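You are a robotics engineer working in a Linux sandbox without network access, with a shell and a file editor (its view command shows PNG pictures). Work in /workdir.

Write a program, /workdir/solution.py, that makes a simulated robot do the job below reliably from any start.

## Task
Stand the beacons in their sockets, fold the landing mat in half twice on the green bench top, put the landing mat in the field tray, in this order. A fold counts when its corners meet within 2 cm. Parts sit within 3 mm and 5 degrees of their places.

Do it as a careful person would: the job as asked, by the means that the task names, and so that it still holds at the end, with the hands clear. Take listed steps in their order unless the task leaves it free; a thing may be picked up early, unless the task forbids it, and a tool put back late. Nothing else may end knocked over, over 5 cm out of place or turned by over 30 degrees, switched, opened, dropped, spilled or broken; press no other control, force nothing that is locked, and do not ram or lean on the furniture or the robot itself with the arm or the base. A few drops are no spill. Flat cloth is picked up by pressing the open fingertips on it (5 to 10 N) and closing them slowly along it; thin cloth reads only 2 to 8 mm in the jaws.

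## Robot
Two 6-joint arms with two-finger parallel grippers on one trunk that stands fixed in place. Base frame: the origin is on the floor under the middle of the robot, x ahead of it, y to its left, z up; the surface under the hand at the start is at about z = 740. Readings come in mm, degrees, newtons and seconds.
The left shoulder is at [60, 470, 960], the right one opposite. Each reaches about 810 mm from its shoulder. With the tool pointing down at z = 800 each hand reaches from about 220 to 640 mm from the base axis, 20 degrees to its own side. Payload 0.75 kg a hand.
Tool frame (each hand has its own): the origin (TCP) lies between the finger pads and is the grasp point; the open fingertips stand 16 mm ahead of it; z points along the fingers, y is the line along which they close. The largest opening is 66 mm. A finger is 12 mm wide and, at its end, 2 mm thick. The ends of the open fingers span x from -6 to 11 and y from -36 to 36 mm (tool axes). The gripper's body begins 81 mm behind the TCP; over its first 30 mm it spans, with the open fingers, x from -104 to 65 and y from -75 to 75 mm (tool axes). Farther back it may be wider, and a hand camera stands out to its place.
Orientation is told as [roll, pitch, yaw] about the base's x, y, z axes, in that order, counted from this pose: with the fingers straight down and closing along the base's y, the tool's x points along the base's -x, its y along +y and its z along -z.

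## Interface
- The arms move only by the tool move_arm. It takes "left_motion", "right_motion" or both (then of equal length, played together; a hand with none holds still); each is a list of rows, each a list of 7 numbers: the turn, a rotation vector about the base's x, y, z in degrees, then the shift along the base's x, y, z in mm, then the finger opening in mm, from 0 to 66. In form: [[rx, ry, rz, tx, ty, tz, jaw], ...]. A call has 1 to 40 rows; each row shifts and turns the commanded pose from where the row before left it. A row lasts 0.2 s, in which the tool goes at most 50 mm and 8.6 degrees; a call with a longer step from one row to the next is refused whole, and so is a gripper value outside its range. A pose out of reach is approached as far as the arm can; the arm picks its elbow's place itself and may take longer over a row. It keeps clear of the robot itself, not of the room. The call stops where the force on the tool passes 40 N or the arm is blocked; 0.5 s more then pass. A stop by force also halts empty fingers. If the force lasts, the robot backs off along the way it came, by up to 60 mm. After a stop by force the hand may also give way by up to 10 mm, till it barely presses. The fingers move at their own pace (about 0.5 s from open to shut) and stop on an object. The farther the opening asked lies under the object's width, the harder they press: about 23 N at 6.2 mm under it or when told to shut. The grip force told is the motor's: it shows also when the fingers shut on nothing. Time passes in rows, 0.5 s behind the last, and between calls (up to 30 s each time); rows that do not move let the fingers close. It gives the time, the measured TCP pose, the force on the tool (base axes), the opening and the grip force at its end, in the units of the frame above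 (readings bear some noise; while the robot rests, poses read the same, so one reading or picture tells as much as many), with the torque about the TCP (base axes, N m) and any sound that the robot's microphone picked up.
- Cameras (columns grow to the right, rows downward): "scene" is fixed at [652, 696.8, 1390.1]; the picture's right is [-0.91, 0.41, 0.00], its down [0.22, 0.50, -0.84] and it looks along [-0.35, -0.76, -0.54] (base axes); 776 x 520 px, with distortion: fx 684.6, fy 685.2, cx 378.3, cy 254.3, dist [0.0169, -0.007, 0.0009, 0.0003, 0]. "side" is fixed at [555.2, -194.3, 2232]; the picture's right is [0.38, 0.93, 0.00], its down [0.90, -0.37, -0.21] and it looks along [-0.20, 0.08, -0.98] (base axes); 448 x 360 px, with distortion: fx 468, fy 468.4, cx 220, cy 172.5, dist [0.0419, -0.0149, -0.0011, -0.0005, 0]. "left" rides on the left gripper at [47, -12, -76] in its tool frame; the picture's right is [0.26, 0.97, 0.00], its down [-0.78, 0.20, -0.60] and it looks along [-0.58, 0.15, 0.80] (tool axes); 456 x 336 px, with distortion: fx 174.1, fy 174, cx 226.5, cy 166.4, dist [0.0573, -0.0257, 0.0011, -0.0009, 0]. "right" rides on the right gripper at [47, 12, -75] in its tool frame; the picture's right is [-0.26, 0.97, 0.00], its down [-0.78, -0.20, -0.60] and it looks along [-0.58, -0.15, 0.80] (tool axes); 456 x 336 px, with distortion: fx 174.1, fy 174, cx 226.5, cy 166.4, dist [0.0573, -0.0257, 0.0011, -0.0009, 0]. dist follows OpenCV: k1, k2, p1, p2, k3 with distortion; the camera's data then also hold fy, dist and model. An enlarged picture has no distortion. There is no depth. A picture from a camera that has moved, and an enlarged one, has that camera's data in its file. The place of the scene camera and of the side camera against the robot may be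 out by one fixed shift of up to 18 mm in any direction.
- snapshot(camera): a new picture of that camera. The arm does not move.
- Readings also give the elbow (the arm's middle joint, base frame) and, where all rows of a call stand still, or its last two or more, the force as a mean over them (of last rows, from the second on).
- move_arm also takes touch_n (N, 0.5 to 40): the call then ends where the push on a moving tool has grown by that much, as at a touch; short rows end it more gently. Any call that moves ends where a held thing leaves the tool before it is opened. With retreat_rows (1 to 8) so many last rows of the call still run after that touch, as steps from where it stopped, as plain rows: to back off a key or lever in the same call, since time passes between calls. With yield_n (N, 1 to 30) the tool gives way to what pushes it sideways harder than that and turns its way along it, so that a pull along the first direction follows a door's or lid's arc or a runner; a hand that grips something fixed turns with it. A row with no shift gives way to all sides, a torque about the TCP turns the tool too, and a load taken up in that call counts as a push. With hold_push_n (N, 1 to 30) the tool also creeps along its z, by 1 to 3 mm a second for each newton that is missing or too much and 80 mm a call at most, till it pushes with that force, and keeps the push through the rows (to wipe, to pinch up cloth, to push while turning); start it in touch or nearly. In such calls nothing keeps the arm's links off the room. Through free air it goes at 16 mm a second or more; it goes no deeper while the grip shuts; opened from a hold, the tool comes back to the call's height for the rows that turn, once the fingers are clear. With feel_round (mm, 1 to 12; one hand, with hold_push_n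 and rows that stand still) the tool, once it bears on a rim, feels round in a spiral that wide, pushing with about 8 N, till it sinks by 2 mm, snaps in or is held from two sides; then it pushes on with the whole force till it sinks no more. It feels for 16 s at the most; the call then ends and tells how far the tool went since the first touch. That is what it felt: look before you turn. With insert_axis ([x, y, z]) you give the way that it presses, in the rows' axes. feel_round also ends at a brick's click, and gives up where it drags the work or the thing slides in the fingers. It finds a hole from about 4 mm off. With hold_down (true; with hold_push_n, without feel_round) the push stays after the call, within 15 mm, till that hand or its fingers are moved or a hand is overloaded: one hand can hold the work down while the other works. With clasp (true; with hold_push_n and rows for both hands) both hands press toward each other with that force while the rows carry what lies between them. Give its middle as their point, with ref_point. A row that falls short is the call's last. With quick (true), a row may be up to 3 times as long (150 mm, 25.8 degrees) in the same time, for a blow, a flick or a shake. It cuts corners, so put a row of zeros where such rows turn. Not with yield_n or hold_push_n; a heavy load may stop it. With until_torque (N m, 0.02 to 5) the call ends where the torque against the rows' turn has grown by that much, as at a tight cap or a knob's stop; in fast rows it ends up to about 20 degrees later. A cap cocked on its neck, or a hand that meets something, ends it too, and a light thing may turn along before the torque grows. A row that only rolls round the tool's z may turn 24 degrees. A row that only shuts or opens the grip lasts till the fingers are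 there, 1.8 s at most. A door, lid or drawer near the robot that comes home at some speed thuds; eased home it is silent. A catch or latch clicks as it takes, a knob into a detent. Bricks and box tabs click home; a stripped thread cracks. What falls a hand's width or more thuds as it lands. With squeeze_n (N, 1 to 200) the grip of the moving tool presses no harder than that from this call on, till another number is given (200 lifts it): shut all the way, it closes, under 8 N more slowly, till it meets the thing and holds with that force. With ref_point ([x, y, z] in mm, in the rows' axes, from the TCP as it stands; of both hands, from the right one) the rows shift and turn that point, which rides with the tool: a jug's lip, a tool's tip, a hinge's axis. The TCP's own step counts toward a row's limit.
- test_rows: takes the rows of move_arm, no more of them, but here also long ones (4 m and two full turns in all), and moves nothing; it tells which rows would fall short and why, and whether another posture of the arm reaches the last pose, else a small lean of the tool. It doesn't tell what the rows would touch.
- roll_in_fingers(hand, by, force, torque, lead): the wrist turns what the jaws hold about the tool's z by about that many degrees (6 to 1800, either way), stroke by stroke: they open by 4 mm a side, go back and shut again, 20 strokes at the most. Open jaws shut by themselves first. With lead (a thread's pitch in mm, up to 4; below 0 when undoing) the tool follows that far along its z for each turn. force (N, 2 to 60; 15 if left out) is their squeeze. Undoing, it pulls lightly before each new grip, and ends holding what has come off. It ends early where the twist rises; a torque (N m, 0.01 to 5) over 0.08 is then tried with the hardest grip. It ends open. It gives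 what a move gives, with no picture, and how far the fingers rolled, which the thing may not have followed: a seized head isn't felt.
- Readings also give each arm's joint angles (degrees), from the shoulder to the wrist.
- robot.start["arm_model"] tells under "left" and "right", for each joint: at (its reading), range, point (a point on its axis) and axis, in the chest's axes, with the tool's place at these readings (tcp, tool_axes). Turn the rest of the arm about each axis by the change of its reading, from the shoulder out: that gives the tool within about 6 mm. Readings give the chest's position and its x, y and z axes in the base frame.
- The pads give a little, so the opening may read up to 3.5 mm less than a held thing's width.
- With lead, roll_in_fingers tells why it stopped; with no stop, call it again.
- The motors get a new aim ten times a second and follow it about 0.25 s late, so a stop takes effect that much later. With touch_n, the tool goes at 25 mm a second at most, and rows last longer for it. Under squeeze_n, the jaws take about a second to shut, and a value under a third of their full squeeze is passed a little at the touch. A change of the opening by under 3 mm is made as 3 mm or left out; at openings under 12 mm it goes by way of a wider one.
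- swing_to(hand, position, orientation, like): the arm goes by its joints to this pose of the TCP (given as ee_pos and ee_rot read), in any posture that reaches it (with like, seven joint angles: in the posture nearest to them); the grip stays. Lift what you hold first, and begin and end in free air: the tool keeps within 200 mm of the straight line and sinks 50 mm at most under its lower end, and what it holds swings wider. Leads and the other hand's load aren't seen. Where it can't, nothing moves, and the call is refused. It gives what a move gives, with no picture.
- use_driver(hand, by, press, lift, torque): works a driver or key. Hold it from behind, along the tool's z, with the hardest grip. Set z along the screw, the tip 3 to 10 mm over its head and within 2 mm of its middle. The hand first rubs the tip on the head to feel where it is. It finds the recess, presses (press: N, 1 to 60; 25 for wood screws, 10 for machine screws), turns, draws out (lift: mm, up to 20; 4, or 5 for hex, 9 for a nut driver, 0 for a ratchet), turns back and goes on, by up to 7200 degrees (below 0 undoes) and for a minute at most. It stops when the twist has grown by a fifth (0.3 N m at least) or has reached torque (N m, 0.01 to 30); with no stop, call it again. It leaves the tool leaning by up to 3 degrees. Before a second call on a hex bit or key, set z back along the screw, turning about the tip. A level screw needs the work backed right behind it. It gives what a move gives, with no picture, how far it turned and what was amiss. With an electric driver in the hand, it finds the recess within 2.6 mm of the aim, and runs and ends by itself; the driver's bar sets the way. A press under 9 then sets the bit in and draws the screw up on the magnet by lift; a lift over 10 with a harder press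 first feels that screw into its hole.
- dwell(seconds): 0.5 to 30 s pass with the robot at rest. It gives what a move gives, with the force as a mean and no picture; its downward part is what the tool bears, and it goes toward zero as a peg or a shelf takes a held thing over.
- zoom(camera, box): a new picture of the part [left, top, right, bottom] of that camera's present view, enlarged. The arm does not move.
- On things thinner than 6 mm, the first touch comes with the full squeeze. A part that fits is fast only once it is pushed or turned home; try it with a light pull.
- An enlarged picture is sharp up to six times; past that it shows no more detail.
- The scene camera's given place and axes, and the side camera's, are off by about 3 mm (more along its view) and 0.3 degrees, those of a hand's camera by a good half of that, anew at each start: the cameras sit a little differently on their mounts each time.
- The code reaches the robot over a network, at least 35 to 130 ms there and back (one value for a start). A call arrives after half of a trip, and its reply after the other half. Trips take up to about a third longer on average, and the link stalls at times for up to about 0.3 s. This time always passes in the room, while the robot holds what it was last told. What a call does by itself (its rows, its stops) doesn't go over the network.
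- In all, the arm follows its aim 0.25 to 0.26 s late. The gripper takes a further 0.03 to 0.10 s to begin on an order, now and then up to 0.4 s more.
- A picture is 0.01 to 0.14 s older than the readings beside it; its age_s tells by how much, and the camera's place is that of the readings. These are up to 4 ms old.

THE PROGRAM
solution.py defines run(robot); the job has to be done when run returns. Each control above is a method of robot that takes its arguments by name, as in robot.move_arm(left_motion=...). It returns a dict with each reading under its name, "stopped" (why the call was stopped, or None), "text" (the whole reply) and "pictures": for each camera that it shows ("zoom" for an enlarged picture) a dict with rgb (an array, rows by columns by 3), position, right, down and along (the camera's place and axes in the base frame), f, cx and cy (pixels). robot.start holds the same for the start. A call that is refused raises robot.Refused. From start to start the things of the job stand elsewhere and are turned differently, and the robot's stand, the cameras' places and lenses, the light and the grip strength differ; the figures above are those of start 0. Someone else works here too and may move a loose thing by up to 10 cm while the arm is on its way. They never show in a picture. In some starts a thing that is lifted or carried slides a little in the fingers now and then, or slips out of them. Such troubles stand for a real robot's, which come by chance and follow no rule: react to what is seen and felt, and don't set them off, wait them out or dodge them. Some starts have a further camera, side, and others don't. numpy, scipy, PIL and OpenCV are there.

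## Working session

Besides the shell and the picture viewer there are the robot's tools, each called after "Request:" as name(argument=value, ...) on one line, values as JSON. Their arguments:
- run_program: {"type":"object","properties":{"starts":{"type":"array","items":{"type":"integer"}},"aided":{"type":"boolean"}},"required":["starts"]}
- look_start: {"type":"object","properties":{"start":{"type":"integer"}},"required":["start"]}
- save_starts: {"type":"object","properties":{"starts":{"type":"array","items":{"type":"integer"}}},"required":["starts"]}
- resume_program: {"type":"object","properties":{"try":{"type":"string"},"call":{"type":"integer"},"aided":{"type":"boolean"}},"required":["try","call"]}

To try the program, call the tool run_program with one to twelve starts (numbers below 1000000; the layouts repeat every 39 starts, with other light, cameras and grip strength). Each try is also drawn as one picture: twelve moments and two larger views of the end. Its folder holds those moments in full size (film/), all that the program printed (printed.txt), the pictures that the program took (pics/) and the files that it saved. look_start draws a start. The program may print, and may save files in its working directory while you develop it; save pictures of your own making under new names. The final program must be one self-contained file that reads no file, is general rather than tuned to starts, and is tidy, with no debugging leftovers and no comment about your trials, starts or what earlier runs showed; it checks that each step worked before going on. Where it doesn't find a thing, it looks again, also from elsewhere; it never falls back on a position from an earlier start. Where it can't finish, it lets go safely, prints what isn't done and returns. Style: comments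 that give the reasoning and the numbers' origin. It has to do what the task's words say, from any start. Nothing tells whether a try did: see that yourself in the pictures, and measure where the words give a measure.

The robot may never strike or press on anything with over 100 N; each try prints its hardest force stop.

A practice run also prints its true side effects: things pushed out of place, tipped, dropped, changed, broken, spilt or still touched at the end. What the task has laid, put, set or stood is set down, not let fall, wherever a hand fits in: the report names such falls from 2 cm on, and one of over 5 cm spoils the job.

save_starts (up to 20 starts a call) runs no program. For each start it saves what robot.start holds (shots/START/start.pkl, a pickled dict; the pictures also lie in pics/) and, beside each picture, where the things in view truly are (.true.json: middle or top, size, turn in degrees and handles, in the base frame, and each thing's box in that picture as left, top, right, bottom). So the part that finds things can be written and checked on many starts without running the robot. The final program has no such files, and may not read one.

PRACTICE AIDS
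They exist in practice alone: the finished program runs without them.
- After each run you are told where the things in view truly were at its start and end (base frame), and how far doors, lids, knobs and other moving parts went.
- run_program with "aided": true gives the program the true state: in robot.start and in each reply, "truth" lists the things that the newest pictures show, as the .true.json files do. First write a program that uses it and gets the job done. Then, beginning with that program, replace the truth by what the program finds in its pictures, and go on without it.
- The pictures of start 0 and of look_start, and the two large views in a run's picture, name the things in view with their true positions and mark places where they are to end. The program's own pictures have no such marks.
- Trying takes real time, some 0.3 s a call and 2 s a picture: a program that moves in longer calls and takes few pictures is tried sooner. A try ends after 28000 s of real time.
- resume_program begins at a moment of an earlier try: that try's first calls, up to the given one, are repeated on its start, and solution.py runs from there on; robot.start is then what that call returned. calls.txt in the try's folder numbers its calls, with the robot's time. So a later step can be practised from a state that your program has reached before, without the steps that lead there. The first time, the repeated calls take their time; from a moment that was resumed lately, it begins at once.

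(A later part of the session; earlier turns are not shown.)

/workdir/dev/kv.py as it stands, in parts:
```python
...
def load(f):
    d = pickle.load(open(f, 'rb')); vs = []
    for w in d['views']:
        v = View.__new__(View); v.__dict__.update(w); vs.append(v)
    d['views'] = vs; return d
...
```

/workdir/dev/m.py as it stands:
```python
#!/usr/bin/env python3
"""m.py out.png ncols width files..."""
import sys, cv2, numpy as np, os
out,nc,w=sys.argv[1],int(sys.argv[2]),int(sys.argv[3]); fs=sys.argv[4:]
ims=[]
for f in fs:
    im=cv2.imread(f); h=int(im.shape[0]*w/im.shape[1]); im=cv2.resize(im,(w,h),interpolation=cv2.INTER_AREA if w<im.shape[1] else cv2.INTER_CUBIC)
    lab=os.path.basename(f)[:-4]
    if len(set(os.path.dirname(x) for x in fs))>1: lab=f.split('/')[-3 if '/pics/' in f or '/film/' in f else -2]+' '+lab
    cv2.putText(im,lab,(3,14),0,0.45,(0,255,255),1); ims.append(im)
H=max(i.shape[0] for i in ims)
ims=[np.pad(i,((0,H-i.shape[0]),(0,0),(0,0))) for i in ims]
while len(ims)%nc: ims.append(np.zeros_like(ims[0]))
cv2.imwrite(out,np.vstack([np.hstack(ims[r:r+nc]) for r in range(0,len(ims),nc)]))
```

View /workdir/view/a.png

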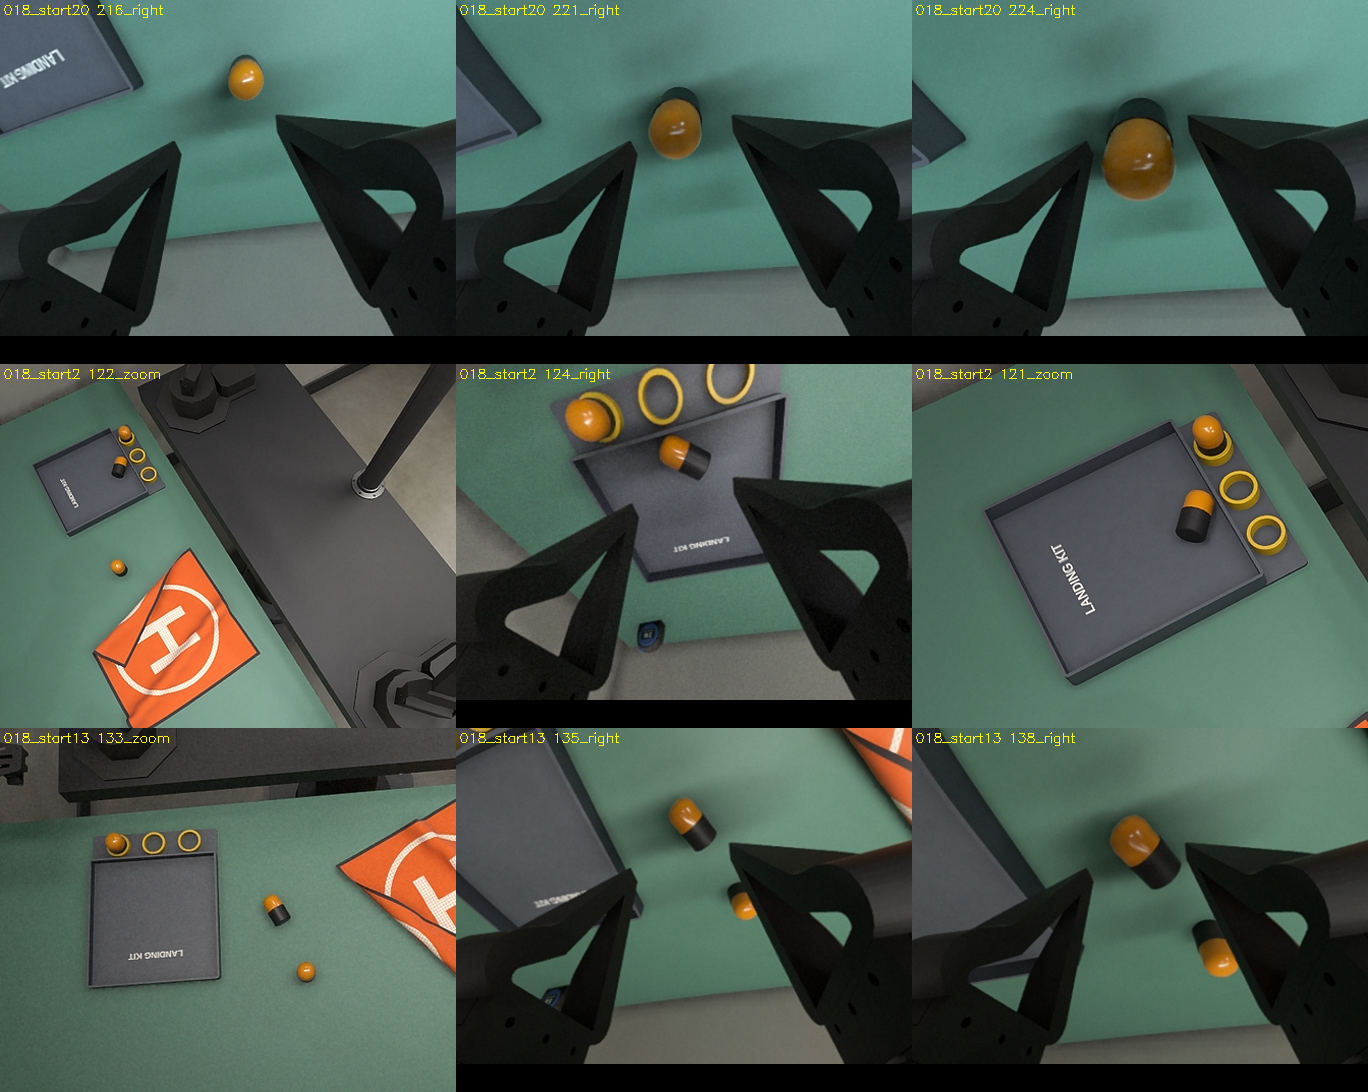

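```bash
cd /workdir && rm view/a.png; python3 dev/kv.py 3 400 0 runs/018_start{0,4,8}/k*_fold1.pkl runs/018_start{4,8,5}/k*_fold2.pkl runs/018_start{4,10,5}/k*_end.pkl
```

```text
(no output)
```

View /workdir/view/a.png

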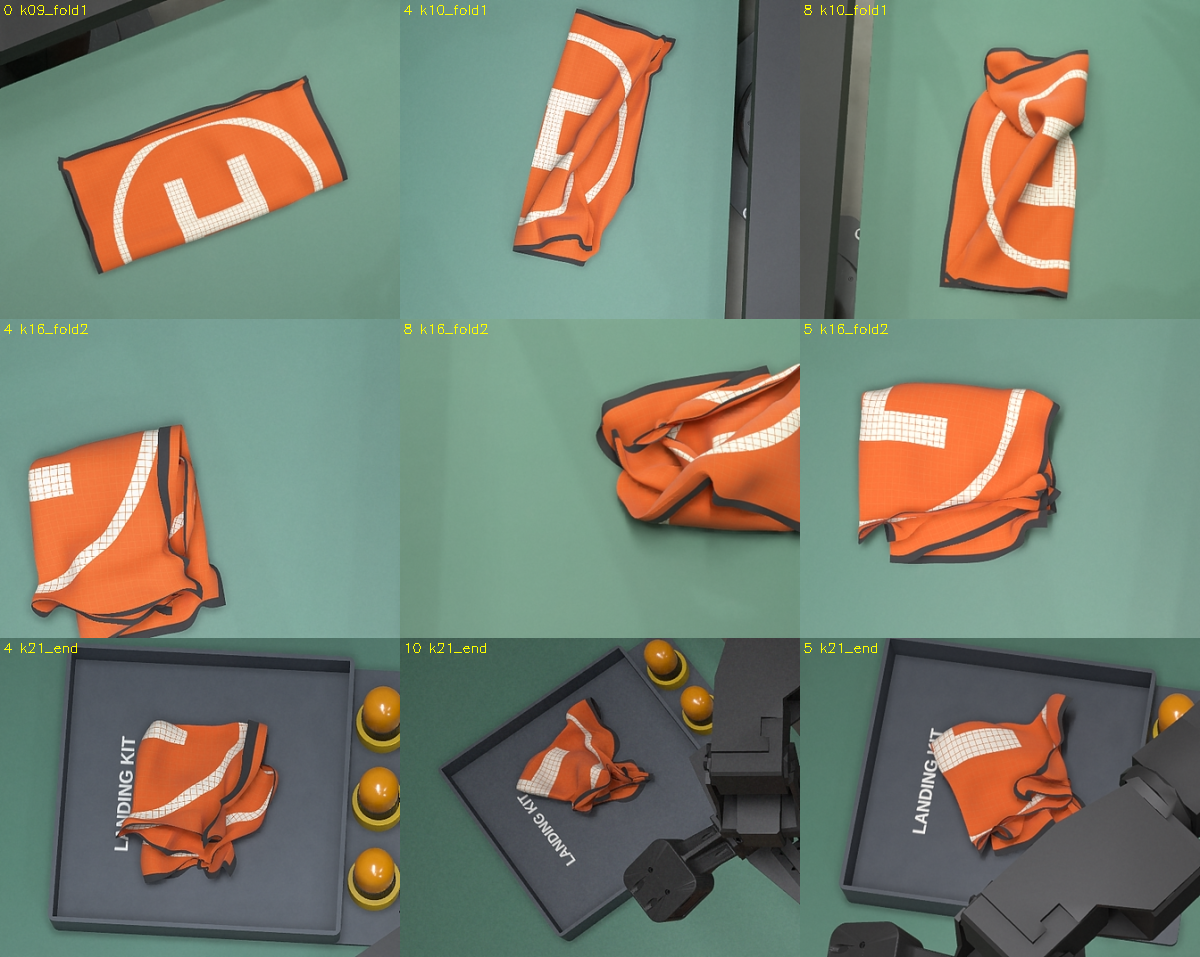

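```bash
cd /workdir && for s in 4 5 10 31 17 8; do echo "== $s"; grep -B1 -h "^FOLD1\|^FOLD2\|^GATHER\|^END\|^DRAGGED" runs/018_start$s/log.txt | grep -v "^--\|^mat\|^ [0-9]* t=\|fit d" | cut -c1-200; grep "TRUE mat" runs/018_start$s/log.txt | tail -1; done; grep -h "^HANG" runs/018_start*/log.txt | awk 'NR%5==1' | cut -c1-150
```

```text
== 4
FOLD1 [[395, 208, 6], [303, -99, 1], [285, -99, 13], [401, 209, 0]] err [-6, -1, 6] [18, 0, -12] rel tips [[-14, 16, -2], [-2, -15, -6]]
  TRUE mat [[407, 89, 744], [322, -159, 870], [443, -194, 766], [374, 97, 740]] top 922.0 open 0.23
DRAGGED [[405, 82, 4], [320, -166, 130], [441, -201, 26], [372, 90, 0]]
  TRUE mat [[412, 90, 741], [406, 75, 750], [380, 77, 765], [362, 79, 740]] top 785.0 open 0.18
FOLD2 [[410, 83, 1], [404, 68, 10], [378, 70, 25], [360, 72, 0]] spread 51 rel tips [[-2, 6, -9], [-28, 8, 6]]
  TRUE mat [[407, 93, 742], [399, 79, 747], [373, 88, 755], [352, 80, 740]] top 780.0 open 0.17
GATHER [0.3, -0.9] jaws 36 o 8.6 [[405, 86, 2], [397, 72, 7], [371, 81, 15], [350, 73, 0]] spread 57
  TRUE mat [[381, 87, 741], [383, 82, 746], [360, 87, 759], [364, 88, 744]] top 780.0 open 0.14
GATHER [0.9, 0.3] jaws 60 o 2.2 [[379, 80, 1], [381, 75, 6], [358, 80, 19], [362, 81, 4]] spread 28
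  TRUE mat [[421, -423, 747], [427, -436, 753], [422, -439, 771], [399, -421, 753]] top 782.0 open 0.13
END [[419, -430, 7], [425, -443, 13], [420, -446, 31], [397, -428, 13]] spread 34 tray [424, -502]
  TRUE mat [[421, -423, 747], [427, -436, 753], [422, -439, 771], [399, -421, 753]] top 782.0 open 0.13
== 5
  TRUE mat [[336, 183, 753], [348, -76, 754], [325, -89, 740], [340, 196, 761]] top 778.0 open 0.42
FOLD1 [[336, 176, 13], [348, -84, 14], [325, -97, 0], [340, 189, 21]] err [-4, -13, -8] [23, 13, 14] rel tips [[-13, 1, 5], [-8, -10, 6]]
  TRUE mat [[341, 23, 747], [361, -155, 913], [324, -150, 880], [345, 35, 766]] top 927.0 open 0.28
DRAGGED [[341, 15, 7], [361, -163, 173], [324, -158, 140], [345, 27, 26]]
  TRUE mat [[334, -14, 743], [489, -19, 745], [353, -10, 767], [337, 20, 769]] top 779.0 open 0.2
FOLD2 [[334, -22, 3], [489, -27, 5], [353, -18, 27], [337, 12, 29]] spread 159 rel tips [[117, -15, -4], [-19, -6, 18]]
GATHER [1.0, -0.0] jaws 60 o 2.2 [[345, -13, 1], [466, -25, 5], [397, -15, 20], [317, 3, 6]] spread 152
  TRUE mat [[344, -4, 741], [466, -17, 745], [397, -6, 761], [317, 11, 746]] top 774.0 open 0.18
GATHER [-0.0, -1.0] jaws 45 o 0.0 [[344, -12, 1], [466, -25, 5], [397, -14, 21], [317, 3, 6]] spread 152
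  TRUE mat [[348, -484, 746], [462, -488, 747], [395, -484, 754], [335, -469, 744]] top 783.0 open 0.12
END [[348, -492, 6], [462, -496, 7], [395, -492, 14], [335, -477, 4]] spread 128 tray [426, -500]
  TRUE mat [[348, -484, 746], [462, -488, 747], [395, -484, 754], [335, -469, 744]] top 783.0 open 0.12
== 10
  TRUE mat [[374, 230, 742], [378, -76, 749], [369, -84, 740], [374, 218, 740]] top 768.0 open 0.42
FOLD1 [[374, 224, 2], [377, -83, 9], [368, -91, 0], [374, 212, 0]] err [0, 12, 2] [9, 8, 9] rel tips [[-3, 12, -6], [-5, -8, 0]]
  TRUE mat [[363, 72, 743], [392, -166, 929], [377, -174, 920], [356, 60, 740]] top 937.0 open 0.3
DRAGGED [[363, 65, 3], [391, -173, 189], [376, -181, 180], [356, 53, 0]]
  TRUE mat [[359, 58, 740], [476, 2, 744], [344, 26, 761], [349, 37, 740]] top 774.0 open 0.2
FOLD2 [[359, 51, 0], [476, -5, 4], [344, 19, 21], [349, 30, 0]] spread 135 rel tips [[122, -38, -5], [-9, -14, 12]]
  TRUE mat [[362, 73, 740], [475, 27, 743], [345, 36, 759], [352, 43, 740]] top 771.0 open 0.18
GATHER [0.2, -1.0] jaws 60 o 1.9 [[362, 66, 0], [475, 20, 3], [345, 29, 19], [352, 36, 0]] spread 131
GATHER [1.0, 0.2] jaws 60 o 2.2 [[346, 50, 5], [458, 11, 3], [359, 11, 21], [356, 31, 1]] spread 119
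  TRUE mat [[366, -420, 761], [440, -461, 747], [387, -443, 769], [374, -439, 744]] top 791.0 open 0.1
END [[364, -428, 21], [438, -469, 7], [385, -451, 29], [372, -447, 4]] spread 86 tray [422, -455]
  TRUE mat [[366, -420, 761], [440, -461, 747], [387, -443, 769], [374, -439, 744]] top 791.0 open 0.1
== 31
  TRUE mat [[394, 226, 747], [358, -78, 745], [350, -86, 762], [384, 228, 740]] top 780.0 open 0.41
FOLD1 [[392, 227, 7], [355, -77, 5], [347, -85, 22], [382, 229, 0]] err [10, -2, 7] [8, 8, -17] rel tips [[1, 16, 1], [1, -17, -1]]
  TRUE mat [[391, 54, 746], [395, -199, 936], [350, -172, 917], [378, 52, 750]] top 936.0 open 0.31
DRAGGED [[388, 55, 6], [391, -198, 196], [346, -171, 177], [375, 53, 10]]
  TRUE mat [[385, 37, 747], [519, 85, 747], [397, 25, 768], [373, 28, 749]] top 773.0 open 0.22
FOLD2 [[382, 38, 7], [516, 86, 7], [394, 26, 28], [370, 29, 9]] spread 157 rel tips [[94, 48, -8], [-28, -13, 13]]
GATHER [1.0, 0.2] jaws 60 o 1.9 [[387, 46, 1], [492, 81, 6], [373, 38, 29], [386, 39, 0]] spread 129
  TRUE mat [[387, 47, 741], [500, 68, 745], [376, 44, 769], [389, 38, 740]] top 771.0 open 0.18
GATHER [0.2, -1.0] jaws 38 o 1.9 [[384, 48, 1], [497, 69, 5], [373, 45, 29], [386, 39, 0]] spread 129
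  TRUE mat [[376, -425, 744], [495, -385, 744], [374, -422, 774], [392, -430, 746]] top 774.0 open 0.17
END [[372, -425, 4], [491, -385, 4], [370, -422, 34], [388, -430, 6]] spread 130 tray [426, -444]
  TRUE mat [[376, -425, 744], [495, -385, 744], [374, -422, 774], [392, -430, 746]] top 774.0 open 0.17
== 17
FOLD1 [[406, 204, 5], [299, -94, 3], [279, -93, 0], [392, 196, 0]] err [14, 8, 5] [20, -1, 3] rel tips [[7, 15, -3], [-9, -14, -3]]
  TRUE mat [[357, 59, 745], [326, -182, 923], [303, -175, 910], [340, 51, 740]] top 937.0 open 0.31
DRAGGED [[352, 64, 5], [321, -178, 183], [298, -171, 170], [335, 56, 0]]
FOLD2 [[340, 36, 3], [459, -3, 2], [339, 16, 20], [331, 13, 0]] spread 129 rel tips [[102, -25, -6], [-17, -6, 12]]
  TRUE mat [[344, 29, 754], [446, -14, 741], [335, -10, 762], [337, 4, 740]] top 767.0 open 0.17
GATHER [1.0, 0.2] jaws 60 o 2.9 [[339, 34, 14], [441, -9, 1], [330, -5, 22], [332, 9, 0]] spread 113
GATHER [0.2, -1.0] jaws 60 o 4.0 [[331, 39, 10], [434, 9, 1], [325, 0, 16], [333, 10, 0]] spread 110
  TRUE mat [[335, 33, 750], [440, 4, 741], [330, -4, 756], [337, 5, 740]] top 768.0 open 0.16
== 8
FOLD1 [[353, 188, 13], [318, -99, 3], [302, -106, 0], [352, 203, 18]] err [1, -15, -5] [16, 7, 3] rel tips [[-12, 9, 4], [-7, -14, -3]]
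  TRUE mat [[369, 20, 753], [329, -185, 901], [468, -191, 788], [377, 34, 762]] top 923.0 open 0.25
DRAGGED [[370, 26, 13], [330, -179, 161], [469, -185, 48], [378, 40, 22]]
  TRUE mat [[386, -4, 761], [414, -16, 766], [530, -64, 740], [381, 1, 760]] top 815.0 open 0.17
FOLD2 [[387, 2, 21], [415, -10, 26], [531, -58, 0], [382, 7, 20]] spread 164 rel tips [[-7, -16, 10], [109, -64, -16]]
  TRUE mat [[386, -4, 760], [414, -16, 766], [530, -64, 740], [381, 0, 760]] top 815.0 open 0.16
GATHER [0.0, -1.0] jaws 60 o 0.0 [[387, 2, 20], [415, -10, 26], [531, -58, 0], [382, 6, 20]] spread 163
  TRUE mat [[386, -4, 760], [425, -25, 765], [529, -64, 740], [381, 0, 760]] top 815.0 open 0.16
GATHER [1.0, 0.0] jaws 60 o 0.0 [[387, 2, 20], [426, -19, 25], [530, -58, 0], [382, 6, 20]] spread 162
  TRUE mat [[386, -5, 760], [425, -26, 764], [530, -65, 740], [381, -1, 760]] top 814.0 open 0.17
HANG [[273, 252, 390], [265, -94, 404], [305, -86, 77], [266, 251, 79]] [[265, 241, 1122], [264, -76, 1130]]
HANG [[361, 256, 376], [362, -84, 387], [401, -61, 80], [365, 256, 88]] [[358, 245, 1121], [362, -83, 1108]]
HANG [[261, 256, 376], [269, -103, 373], [283, -89, 80], [270, 231, 77]] [[263, 245, 1117], [265, -82, 1115]]
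HANG [[267, 253, 377], [268, -85, 387], [300, -1, 108], [239, 210, 78]] [[265, 245, 1118], [267, -81, 1108]]
HANG [[358, 252, 377], [358, -96, 381], [364, -46, 71], [346, 285, 103]] [[354, 244, 1121], [357, -81, 1106]]
HANG [[349, 251, 377], [365, -89, 366], [365, -90, 66], [331, 260, 66]] [[353, 244, 1122], [365, -73, 1112]]
HANG [[259, 250, 382], [264, -94, 384], [300, -60, 56], [235, 219, 73]] [[264, 243, 1120], [263, -79, 1110]]
HANG [[262, 249, 384], [270, -101, 378], [295, -95, 80], [267, 218, 78]] [[265, 243, 1125], [268, -81, 1119]]
```

```bash
cd /workdir && sed -n 1,200p dev/e9.py | cut -c1-240 | head -70; for s in runs/015_start*; do grep -h "^LAID\|^HANG\|^FOLD1" $s/log.txt | cut -c1-170 | head -3; done
```

```text
# lay variants: kind, step(mm/row), shake
V = {0: ('U', 25, 0), 1: ('U', 25, 0), 6: ('U', 48, 0), 12: ('U', 25, 1), 3: ('U', 48, 1), 7: ('U', 25, 0), 9: ('R', 48, 1), 15: ('R', 100, 0), 24: ('R', 10, 1), 27: ('U', 100, 0)}
def run(robot):
    kind, step, shake = V[which(robot)]; tell('V', kind, step, shake)
    rig = Rig(robot); room = Room(rig); room.survey()
    Beacons(rig, room).run(); tell('BEACONS done')
    rig.park()
    if which(robot) == 0:
        for x in (245, 230, 215, 200):
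            P = rig.pose('right'); G = tips_at([x, -100, 741], tool_axes(90)); w = turn_vector(G.R @ P.R.T)
            tell('TEST', x, robot.test_rows(right_motion=[[*w, *(G.p + [60, 0, 150] - P.p), 40], [0, 0, 0, -60, 0, -110, 40], [0, 0, 0, 0, 0, -20, 40], [0, 0, 0, 0, 0, -20, 40]])['text'][:300]); DEV['calls'] += 1
    corners = near_corners(room.look_at_mat())
    for s in SIDES:
        if predrag(rig, room, s, corners[s], 270 if s == 'left' else 130):
            rig.park(); corners = near_corners(room.look_at_mat())
    def refine(s, view):
        corners[s] = corner_near(view, corners[s]); return corner_hold(s, corners[s])
    todo = SIDES
    for attempt in range(3):
        todo = pinch(rig, room, {s: corner_hold(s, corners[s]) for s in todo}, refine, 36, 11, 0)
        room.cloth = room.cloth[:0]
        if not todo: break
    if todo: return
    say('rel', [rnd(true_mat()[i] - rig.tips(s)) for i, s in enumerate(SIDES)])
    yc, half, L = 0, 166, 340; K = dict(zip(SIDES, (1, -1)))
    def held(s, p, hd, tilt=0, along=np.array([0, 1.0])):
        def pose(lean, t): return tips_at(p, turn(-t * at_height(along, 0)) @ tool_axes(hd, lean))
        return pose(*min(itertools.product(range(0, 41, 5), range(tilt, 56, 5) if p[2] > BENCH + 100 else [tilt]), key=lambda c: c[0] + abs(c[1] - tilt) + 20 * max(0, 20 - reach_to_spare(s, pose(*c)))))
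    def both(x, h, half=half): return {s: held(s, np.array([x, yc + k * half, BENCH + h]), -90 * k) for s, k in K.items()}
    def path(pts, **kw): rig.follow({s: [both(*p)[s] for p in pts] for s in SIDES}, **kw)
    rig.go({s: rig.pose(s).shifted([30, 0, 130]) for s in SIDES}, step=30)
    path([(380, L + 50, half - 12)], step=35); path([(400, L + 50)])
    if shake:
        rig.hold_still(SIDES, 4); say('PRESHAKE'); shots(rig, ['side'])
        rig.play({s: [(Z3, np.array([d, 0, 0]), 0) for d in (60, 0, -120, 0, 120, 0, -120, 0, 90, 0, -30)] for s in SIDES}, quick=True); rig.hold_still(SIDES, 8)
    def lay(kind, step):
        q = dict(quick=True) if step > 50 else {}
        if kind == 'U':
            path([(600, L + 35)], step=25); rig.hold_still(SIDES, 5); say('HANG'); shots(rig, ['scene'])
            path([(560, L - 15), (400, L - 180), (315, 125)], step=step, **q)
        else:
            path([(240, L + 35)], step=25); rig.hold_still(SIDES, 5); say('HANG'); shots(rig, ['scene'])
            if step < 20: path([(300, L - 5), (340, L - 30)], step=step); path([(500, 160), (550, 125)], step=25)
            else: path([(300, L + 5), (470, L - 170), (545, 125)], step=step, **q)
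        mat = room.look_at_mat((150, -300), (800, 300)); tell('LAID', kind, rnd(true_mat()), 'tips', rnd([rig.tips(s) for s in SIDES]))
        return mat
    lay(kind, step)
    if kind == 'R':
        path([(420, 250), (400, L + 50)], step=30); lay('U', 25)
    t = true_mat(); low = {'left': t[3, :2], 'right': t[2, :2]}
    room.cloth = room.cloth[room.cloth[:, 0] > t[2:, 0].min() - 120]
    along = unit(low['left'] - low['right']); back = left_of(along); mid = (low['left'] + low['right']) / 2
    def over(d, h): return {s: held(s, at_height(mid + k * half * along + (d + 5) * back, BENCH + h), heading_of(-k * along), 0, along) for s, k in K.items()}
    def path2(f, pts, sides=SIDES, **kw): rig.follow({s: [f(*p)[s] for p in pts] for s in sides}, **kw)
    path2(over, [(200, 140), (115, 135), (40, 60)], step=25)
    for s in SIDES: rig.hand_view(s, room.marks)
    path2(over, [(10, 25)], step=15); rig.settle(over(0, 8), within=2.5, degrees=2)
    for s in SIDES: rig.hand_view(s)
    tips = np.array([rig.tips(s) for s in SIDES]); tell('BEFORE', rnd(true_mat()), 'tips', rnd(tips))
    rig.set_jaws(dict.fromkeys(SIDES, 22))
    rig.go({s: rig.pose(s).shifted(80 * UP) for s in SIDES}, step=20)
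    rig.park(); mat = room.look_at_mat((150, -300), (800, 300)); t = true_mat()
    tell('FOLD1', rnd(t), 'err', rnd(t[0] - t[3]), rnd(t[1] - t[2]), 'rel tips', rnd(t[:2] - tips))
    # turn the strip by pressing
    cs = sorted([c.tip for c in mat.corners()], key=lambda p: p[1]); r, l = np.mean(cs[:2], 0), np.mean(cs[2:], 0)
    m0, a0, m1, arm = (r + l) / 2, heading_of(l - r), np.array([420.0, 0.0]), 125
    def turned(f, h):
        m, a = m0 + f * (m1 - m0), a0 * (1 - f); pts = {s: at_height(m + k * (arm + 3 * min(1, 4 * f)) * way(a), BENCH + h) for s, k in K.items()}
        return {s: tips_at(pts[s], tool_axes(hd, lean)) for s, (hd, lean) in {'left': (-55 + 15 * f, 15 + 20 * f), 'right': (55 + 5 * f, 15 - 10 * f)}.items()}
    rig.go(turned(0, 100), step=48, jaws=dict.fromkeys(SIDES, 0))
HANG
LAID U [[323, 193, 868], [319, -192, 878], [560, -170, 740], [553, 145, 743]] tips [[318, 175, 860], [318, -172, 862]]
FOLD1 [[562, 165, 740], [584, -190, 743], [567, -172, 740], [526, 146, 740]] err [36, 19, 0] [17, -18, 3] rel tips [[14, 11, -10], [29, -12, -5]]
HANG
LAID U [[332, 177, 851], [318, -186, 870], [582, -158, 740], [571, 158, 750]] tips [[316, 174, 859], [316, -172, 864]]
FOLD1 [[576, 170, 740], [590, -175, 743], [581, -158, 740], [561, 162, 740]] err [15, 8, 0] [9, -17, 3] rel tips [[10, 5, -8], [14, -8, -1]]
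HANG
LAID U [[314, 174, 876], [314, -196, 892], [538, -183, 753], [553, 125, 740]] tips [[312, 172, 877], [313, -173, 875]]
FOLD1 [[554, 138, 740], [556, -214, 742], [543, -191, 740], [529, 135, 741]] err [25, 3, -1] [13, -23, 2] rel tips [[5, 2, -8], [24, -20, -7]]
HANG
LAID R [[535, 195, 872], [532, -176, 864], [280, -168, 752], [280, 188, 742]] tips [[537, 175, 869], [534, -161, 865]]
HANG
HANG
LAID R [[548, 181, 868], [547, -182, 852], [396, -144, 765], [390, 129, 740]] tips [[547, 165, 862], [548, -165, 861]]
HANG
HANG
LAID U [[585, -164, 740], [312, -182, 863], [502, -170, 740], [385, -147, 753]] tips [[316, 171, 865], [314, -173, 864]]
FOLD1 [[578, -174, 742], [590, -234, 745], [500, -171, 740], [381, -175, 753]] err [197, 1, -11] [90, -63, 5] rel tips [[302, -30, -57], [-2, -25, -14]]
HANG
LAID U [[317, 193, 886], [313, -178, 870], [557, -159, 740], [554, 158, 740]] tips [[312, 172, 885], [316, -173, 872]]
FOLD1 [[566, 177, 741], [554, -174, 744], [559, -162, 740], [556, 170, 740]] err [10, 7, 1] [-5, -12, 4] rel tips [[18, 11, -7], [1, -9, -4]]
HANG
LAID U [[327, 176, 869], [328, -191, 876], [557, -154, 744], [530, 178, 740]] tips [[319, 173, 862], [318, -171, 866]]
FOLD1 [[557, 174, 740], [589, -163, 743], [552, -159, 740], [528, 177, 740]] err [29, -3, 0] [37, -4, 3] rel tips [[32, -1, -8], [38, -8, -6]]
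HANG
LAID U [[320, 191, 861], [319, -194, 865], [547, -167, 740], [537, 178, 740]] tips [[318, 171, 864], [317, -173, 863]]
FOLD1 [[551, 187, 750], [557, -169, 744], [544, -168, 740], [535, 184, 740]] err [16, 3, 10] [13, -1, 4] rel tips [[20, 17, 3], [15, -8, -4]]
HANG
LAID R [[520, 160, 847], [528, -180, 881], [358, -115, 765], [344, 215, 740]] tips [[536, 169, 869], [534, -169, 870]]
HANG
```

```bash
cd /workdir && grep -n -i "wip" dev/*.py | grep -v lib.py | cut -c1-260; echo; cat dev/e11.py | cut -c1-250 | tail -50; grep -h "^RES\|^TRIAL\|^REL" runs/017_start{1,5}/log.txt | cut -c1-200 | head -20
```

```text
dev/e8.py:1:# start: (tilt1, wipe1, scoop1, op1, scoop2, tilt2, wipe2)
dev/e8.py:5:    tilt1, wipe1, scoop1, op1, scoop2, tilt2, wipe2 = V[which(robot)]
dev/e8.py:49:    if wipe1: rig.go({s: rig.pose(s).shifted(at_height(-wipe1 * back, 0)) for s in SIDES}, step=8)
dev/e8.py:70:    if wipe2: rig.go({s: rig.pose(s).shifted(at_height(-wipe2 * back, 0))}, step=8)

def pinch1(rig, room, s, hold, refine, op, outside, speed, tag, push=9):
    up = lambda h: {s: pinch_pose(s, hold, op, outside).shifted(h * UP)}
    rig.go({s: Pose(rig.pose(s).p + UP * max(0, 830 - rig.pose(s).p[2]), rig.pose(s).R)})
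    rig.go(up(70), step=48.0, jaws={s: op})
    hold = refine(rig.hand_view(s, room.marks)[0])
    rig.go(up(30)); rig.go(up(17))
    rig.hand_view(s, room.marks)
    rig.settle(up(12), within=1.5, degrees=0.4, tries=3)
    rig.hold_still([s], 8, hold_push_n=push, hold_down=True, **PUSH)
    rig.hand_view(s); t0 = true_mat(); lev = np.degrees(np.arcsin(rig.pose(s).R[2, 1] * np.sign(rig.pose(s).R[:2, 1] @ hold.inward)))
    if speed == 'A': rig.play({s: [(Z3, Z3, o) for o in list(np.arange(op - 4, 11, -4.0)) + [0]]}, hold_push_n=push, squeeze_n=200, **PUSH)
    else: rig.play({s: [(Z3, Z3, 0), (Z3, Z3, 0)]}, hold_push_n=push, squeeze_n=20, **PUSH)
    g = rig.readings[s + '_finger_force']
    if g < 12: rig.play({s: [(Z3, Z3, 3.5), (Z3, Z3, 0)]})
    base = rig.pose(s); save(tag + '_a', rig.hand_view(s)[0].rgb); tips = rig.tips(s)
    rel = {i: rnd([-(true_mat()[i] - tips)[:2] @ hold.inward, -(true_mat()[i] - tips)[:2] @ way(hold.heading), true_mat()[i][2] - 740]) for i in range(4)}
    rig.go({s: base.shifted(35 * UP)}, step=12.0)
    save(tag + '_b', rig.hand_view(s)[0].rgb)
    tell('P', tag, op, outside, speed, 'got', rig.opening(s), 'g', g, 'level %.1f' % lev)
    return hold, base, rel
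def run(robot):
    k = STARTS.index(which(robot))
    rig = Rig(robot); room = Room(rig); room.survey()
    def rel(i, hold, tips): d = true_mat()[i] - tips; return rnd([-d[:2] @ hold.inward, -d[:2] @ way(hold.heading), true_mat()[i][2] - 740])
    for j, where in enumerate(('c0', 'c1', 'c3', 'mid', 'c0again')):
        op, outside, speed = COMBOS[(k + 5 * j) % 12]; s = 'right' if where == 'c1' else 'left'; i = {'c0': 0, 'c0again': 0, 'c1': 1, 'c3': 3}.get(where)
        mat = room.look_at_mat(); t = true_mat()[:, :2]; e = unit(t[3] - t[0])
        if i is not None:
            c = min(mat.corners(), key=lambda c: norm(c.tip - t[i]))
            def mk(c):
                if where != 'c3': return corner_hold(s, c, 12)
                hi = heading_of(c.inward); return Hold(c.tip + 12 * way(hi - 45), way(hi + 45), hi + 135)
            def refine(view): return mk(corner_near(view, c))
            hold = mk(c)
            if stand_clearance(pinch_pose(s, hold, op, outside)) < 0: continue
        else:
            hold = Hold(t[0] + 170 * e, -left_of(e), heading_of(e)); first = hold
            def refine(view): return edge_near(view, first)
        hold, base, closed = pinch1(rig, room, s, hold, refine, op, outside, speed, where)
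        inward = at_height(hold.inward, 0); got = rig.opening(s) > 0.9; inverse = (k // 2 + j) % 2
        if got: rig.go({s: base.shifted(50 * UP - 10 * inward)}, step=20.0); rig.settle({s: base.shifted(6 * UP - 18 * inward)}, within=2.5, degrees=0.7)
        if got and inverse: rig.hold_still([s], 6, hold_push_n=5, hold_down=True, **PUSH)
        tips = rig.tips(s); rig.hand_view(s)
        if i is not None: before = rel(i, hold, tips)
        if got and inverse: rig.play({s: [(Z3, Z3, o) for o in (14, 26, op - 6)]}, hold_push_n=5, squeeze_n=200, **PUSH)
        else: rig.set_jaws({s: 20}, squeeze_n=200)
        rig.go({s: rig.pose(s).shifted(70 * UP)}, step=20.0)
        close_up(rig, where + '_e', tips); t1 = true_mat()[:, :2]; n = {0: 3, 1: 2, 3: 2}.get(i)
        if i is not None: tell('R', where, op, outside, speed, got, 'inv' if inverse else 'plain', 'closed', closed[i], 'before', before, 'after', rel(i, hold, tips), 'len03', rnd(norm(t1[0] - t1[3])))
        rig.park([s]); rig.park([s])
```

```bash
cd /workdir && python3 - <<'EOF'
exec(open('dev/kv.py').read().split("if __name__")[0])
a=load('runs/018_start4/k16_fold2.pkl')['views'][0].rgb; b=load('runs/018_start5/k16_fold2.pkl')['views'][0].rgb
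print(a.shape)
cv2.imwrite('view/a.png',cv2.resize(np.hstack([a[100:,:330],b[40:300,20:350]])[...,::-1],None,fx=2,fy=2,interpolation=cv2.INTER_CUBIC))
EOF
```

```text
(358, 448, 3)Traceback (most recent call last):
  File "<stdin>", line 4, in <module>
    return _nx.concatenate(arrs, 1, dtype=dtype, casting=casting)
           ~~~~~~~~~~~~~~~^^^^^^^^^^^^^^^^^^^^^^^^^^^^^^^^^^^^^^^
ValueError: all the input array dimensions except for the concatenation axis must match exactly, but along dimension 0, the array at index 0 has size 258 and the array at index 1 has size 260
```

View /workdir/view/a.png

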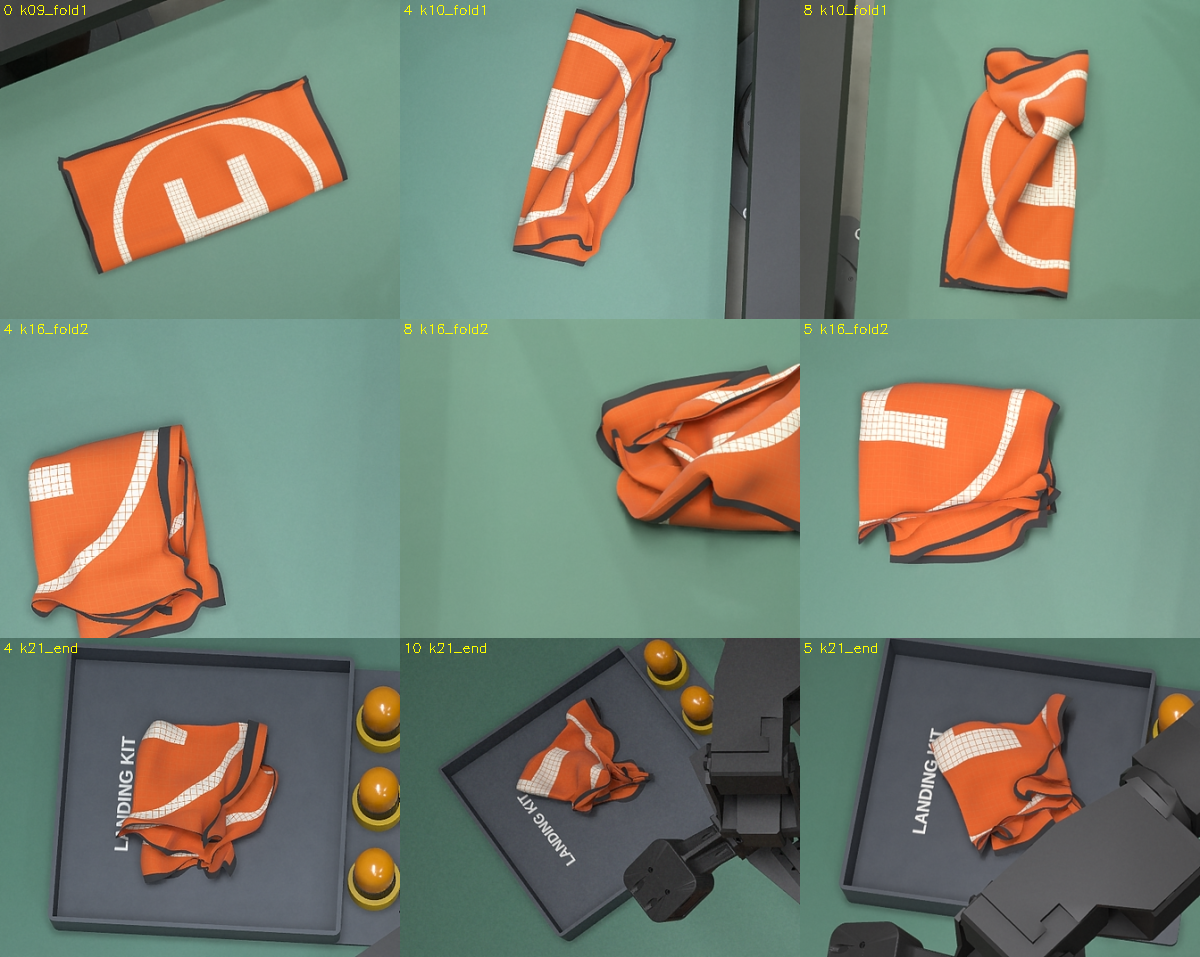

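```bash
cd /workdir && grep -h "^R " runs/017_start*/log.txt | sort -k7,7 -k4,4 -k3,3 | cut -c1-150; head -3 dev/e11.py | cut -c1-300; grep -n "scoop" dev/e8.py | cut -c1-260; sed -n 2,3p dev/e8.py
```

```text
R c0 42 -5 B False inv closed [0, 3, 0] before [7, 0, 1] after [7, 0, 1] len03 320
R c0again 42 -5 B False inv closed [15, 19, 0] before [17, 16, 0] after [17, 16, 0] len03 247
R c1 42 -5 A True inv closed [11, 8, 0] before [12, 6, 0] after [32, 2, 5] len03 309
R c3 42 -5 A True inv closed [16, -6, 0] before [16, -5, 0] after [27, -4, 0] len03 295
R c0 50 -5 A False inv closed [4, 17, 0] before [7, 16, 1] after [7, 16, 1] len03 322
R c0again 50 -5 A True inv closed [3, 4, 0] before [3, 5, 0] after [23, 7, 1] len03 269
R c1 50 -5 B True inv closed [4, 15, 0] before [6, 16, 0] after [31, 14, 1] len03 310
R c3 50 -5 B False inv closed [9, -7, 0] before [9, -16, 0] after [9, -16, 0] len03 302
R c0 58 -5 B False inv closed [9, 16, 0] before [17, 13, 3] after [17, 13, 3] len03 305
R c0again 58 -5 B True inv closed [9, 18, 0] before [8, 19, 0] after [27, 19, 2] len03 252
R c1 58 -5 A True inv closed [-5, 0, 0] before [-5, 0, 0] after [21, 1, 4] len03 322
R c3 58 -5 A False inv closed [-3, -14, 0] before [-2, -12, 0] after [-3, -21, 0] len03 317
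R c0 42 4 B True inv closed [-7, 6, 0] before [-7, 5, 0] after [6, 10, 2] len03 321
R c0again 42 4 B True inv closed [-5, 5, 4] before [-4, 5, 5] after [-6, 8, 6] len03 257
R c1 42 4 B True inv closed [-3, -6, 18] before [-3, -6, 18] after [0, 0, 15] len03 316
R c3 42 4 A True inv closed [-2, -11, 6] before [-1, -11, 6] after [-5, -10, 9] len03 317
R c0 50 4 A True inv closed [-1, 12, 0] before [-1, 12, 0] after [11, 14, 0] len03 314
R c0again 50 4 A True inv closed [-9, 6, 4] before [-9, 5, 4] after [-2, 12, 2] len03 261
R c1 50 4 A True inv closed [-2, 7, 1] before [-2, 7, 0] after [-10, 14, 0] len03 317
R c3 50 4 B True inv closed [-7, -7, 15] before [-6, -6, 16] after [-8, -8, 14] len03 298
R c0 58 4 B True inv closed [-4, 6, 1] before [-4, 6, 1] after [-5, 9, 5] len03 302
R c0again 58 4 B True inv closed [-3, 9, 2] before [-3, 9, 2] after [6, 13, 1] len03 252
R c1 58 4 B True inv closed [-7, -2, 3] before [-7, -2, 3] after [-20, 4, 4] len03 311
R c3 58 4 A True inv closed [4, -9, 0] before [6, -12, 0] after [30, -11, 3] len03 315
R c0 42 -5 A True plain closed [3, 16, 0] before [1, 17, 4] after [10, 16, 1] len03 316
R c0again 42 -5 A True plain closed [2, 12, 0] before [1, 12, 1] after [19, 12, 0] len03 258
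R c1 42 -5 B True plain closed [5, 15, 0] before [5, 15, 1] after [10, 16, 0] len03 322
R c3 42 -5 B True plain closed [21, -4, 0] before [23, -6, 0] after [29, -6, 0] len03 293
R c0 50 -5 B False plain closed [4, 13, 0] before [4, 11, 1] after [4, 11, 1] len03 313
R c0again 50 -5 B True plain closed [8, 17, 0] before [5, 16, 0] after [23, 16, 0] len03 266
R c1 50 -5 A True plain closed [-1, 24, 0] before [-1, 24, 2] after [5, 19, 0] len03 308
R c3 50 -5 A True plain closed [13, -6, 0] before [12, -8, 0] after [17, -7, 0] len03 292
R c0 58 -5 A True plain closed [1, 13, 0] before [2, 12, 2] after [13, 12, 0] len03 307
R c0again 58 -5 A True plain closed [7, 15, 0] before [6, 15, 2] after [19, 15, 0] len03 246
R c1 58 -5 B True plain closed [-6, 23, 0] before [-5, 24, 4] after [3, 24, 0] len03 326
R c3 58 -5 B True plain closed [13, -10, 0] before [11, -11, 2] after [23, -12, 0] len03 314
R c0 42 4 A True plain closed [-7, 12, 0] before [-6, 1, 0] after [-1, 6, 0] len03 321
R c0again 42 4 A True plain closed [1, 10, 6] before [1, 10, 9] after [9, 11, 4] len03 257
R c1 42 4 A True plain closed [-2, 17, 14] before [-2, 17, 19] after [11, 18, 14] len03 321
R c3 42 4 B True plain closed [3, -5, 2] before [3, -6, 8] after [15, -5, 0] len03 297
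R c0 50 4 B True plain closed [2, 16, 1] before [3, 15, 5] after [6, 15, 8] len03 312
R c0again 50 4 B True plain closed [-6, 10, 1] before [-6, 10, 6] after [-1, 12, 3] len03 255
R c1 50 4 B True plain closed [-3, 4, 18] before [-4, 0, 25] after [-2, 5, 21] len03 322
R c3 50 4 A True plain closed [1, -8, 9] before [1, -8, 10] after [11, -10, 9] len03 295
R c0 58 4 A True plain closed [1, 8, 0] before [1, 8, 5] after [7, 8, 1] len03 311
R c0again 58 4 A True plain closed [4, 14, 10] before [3, 14, 15] after [21, 18, 9] len03 232
R c1 58 4 A True plain closed [7, 9, 0] before [6, 9, 13] after [8, 12, 0] len03 305
R c3 58 4 B True plain closed [1, -12, 0] before [2, -12, 13] after [21, -10, 2] len03 314
COMBOS = [(op, out, speed) for speed in 'AB' for op in (42, 50, 58) for out in (4, -5)]
STARTS = [1, 5, 7, 10, 11, 14, 17, 19, 20, 24, 26, 35]
def close_up(rig, name, p):
1:# start: (tilt1, wipe1, scoop1, op1, scoop2, tilt2, wipe2)
5:    tilt1, wipe1, scoop1, op1, scoop2, tilt2, wipe2 = V[which(robot)]
16:        todo = pinch(rig, room, {s: corner_hold(s, corners[s]) for s in todo}, refine, op1, 10, scoop1)
58:        if not pinch(rig, room, holds, lambda s, view: edge_near(view, holds[s]), 44, 10, scoop2): break
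V = {5: (0, 0, 0, 40, 0, 0, 0), 11: (0, 25, 0, 40, 1, 0, 25), 14: (28, 0, 0, 40, 1, 30, 0), 19: (0, 0, 1, 40, 1, 0, 0), 20: (0, 25, 1, 40, 0, 30, 0), 18: (28, 0, 1, 40, 0, 30, 0),
     34: (0, 0, 0, 30, 1, 30, 25), 4: (28, 0, 0, 30, 0, 0, 25), 0: (0, 0, 1, 30, 1, 30, 0), 2: (0, 0, 0, 40, 0, 30, 0), 12: (0, 0, 1, 40, 1, 30, 0), 13: (0, 0, 0, 40, 1, 0, 0)}
```

```bash
cd /workdir && rm -f view/a.png; ls runs/017_start5/ | grep "_[abe].png" | tr '\n' ' '; python3 dev/m.py view/a.png 3 450 runs/017_start{5,19}/d*_mid_{a,b,e}.png runs/017_start{5,19,7}/d*_c0_e.png
```

```text
d006_c0_a.png d007_c0_b.png d008_c0_e.png d012_c1_a.png d013_c1_b.png d014_c1_e.png d019_c3_a.png d020_c3_b.png d021_c3_e.png d026_mid_a.png d027_mid_b.png d028_mid_e.png d033_c0again_a.png d034_c0again_b.png d035_c0again_e.png 
```

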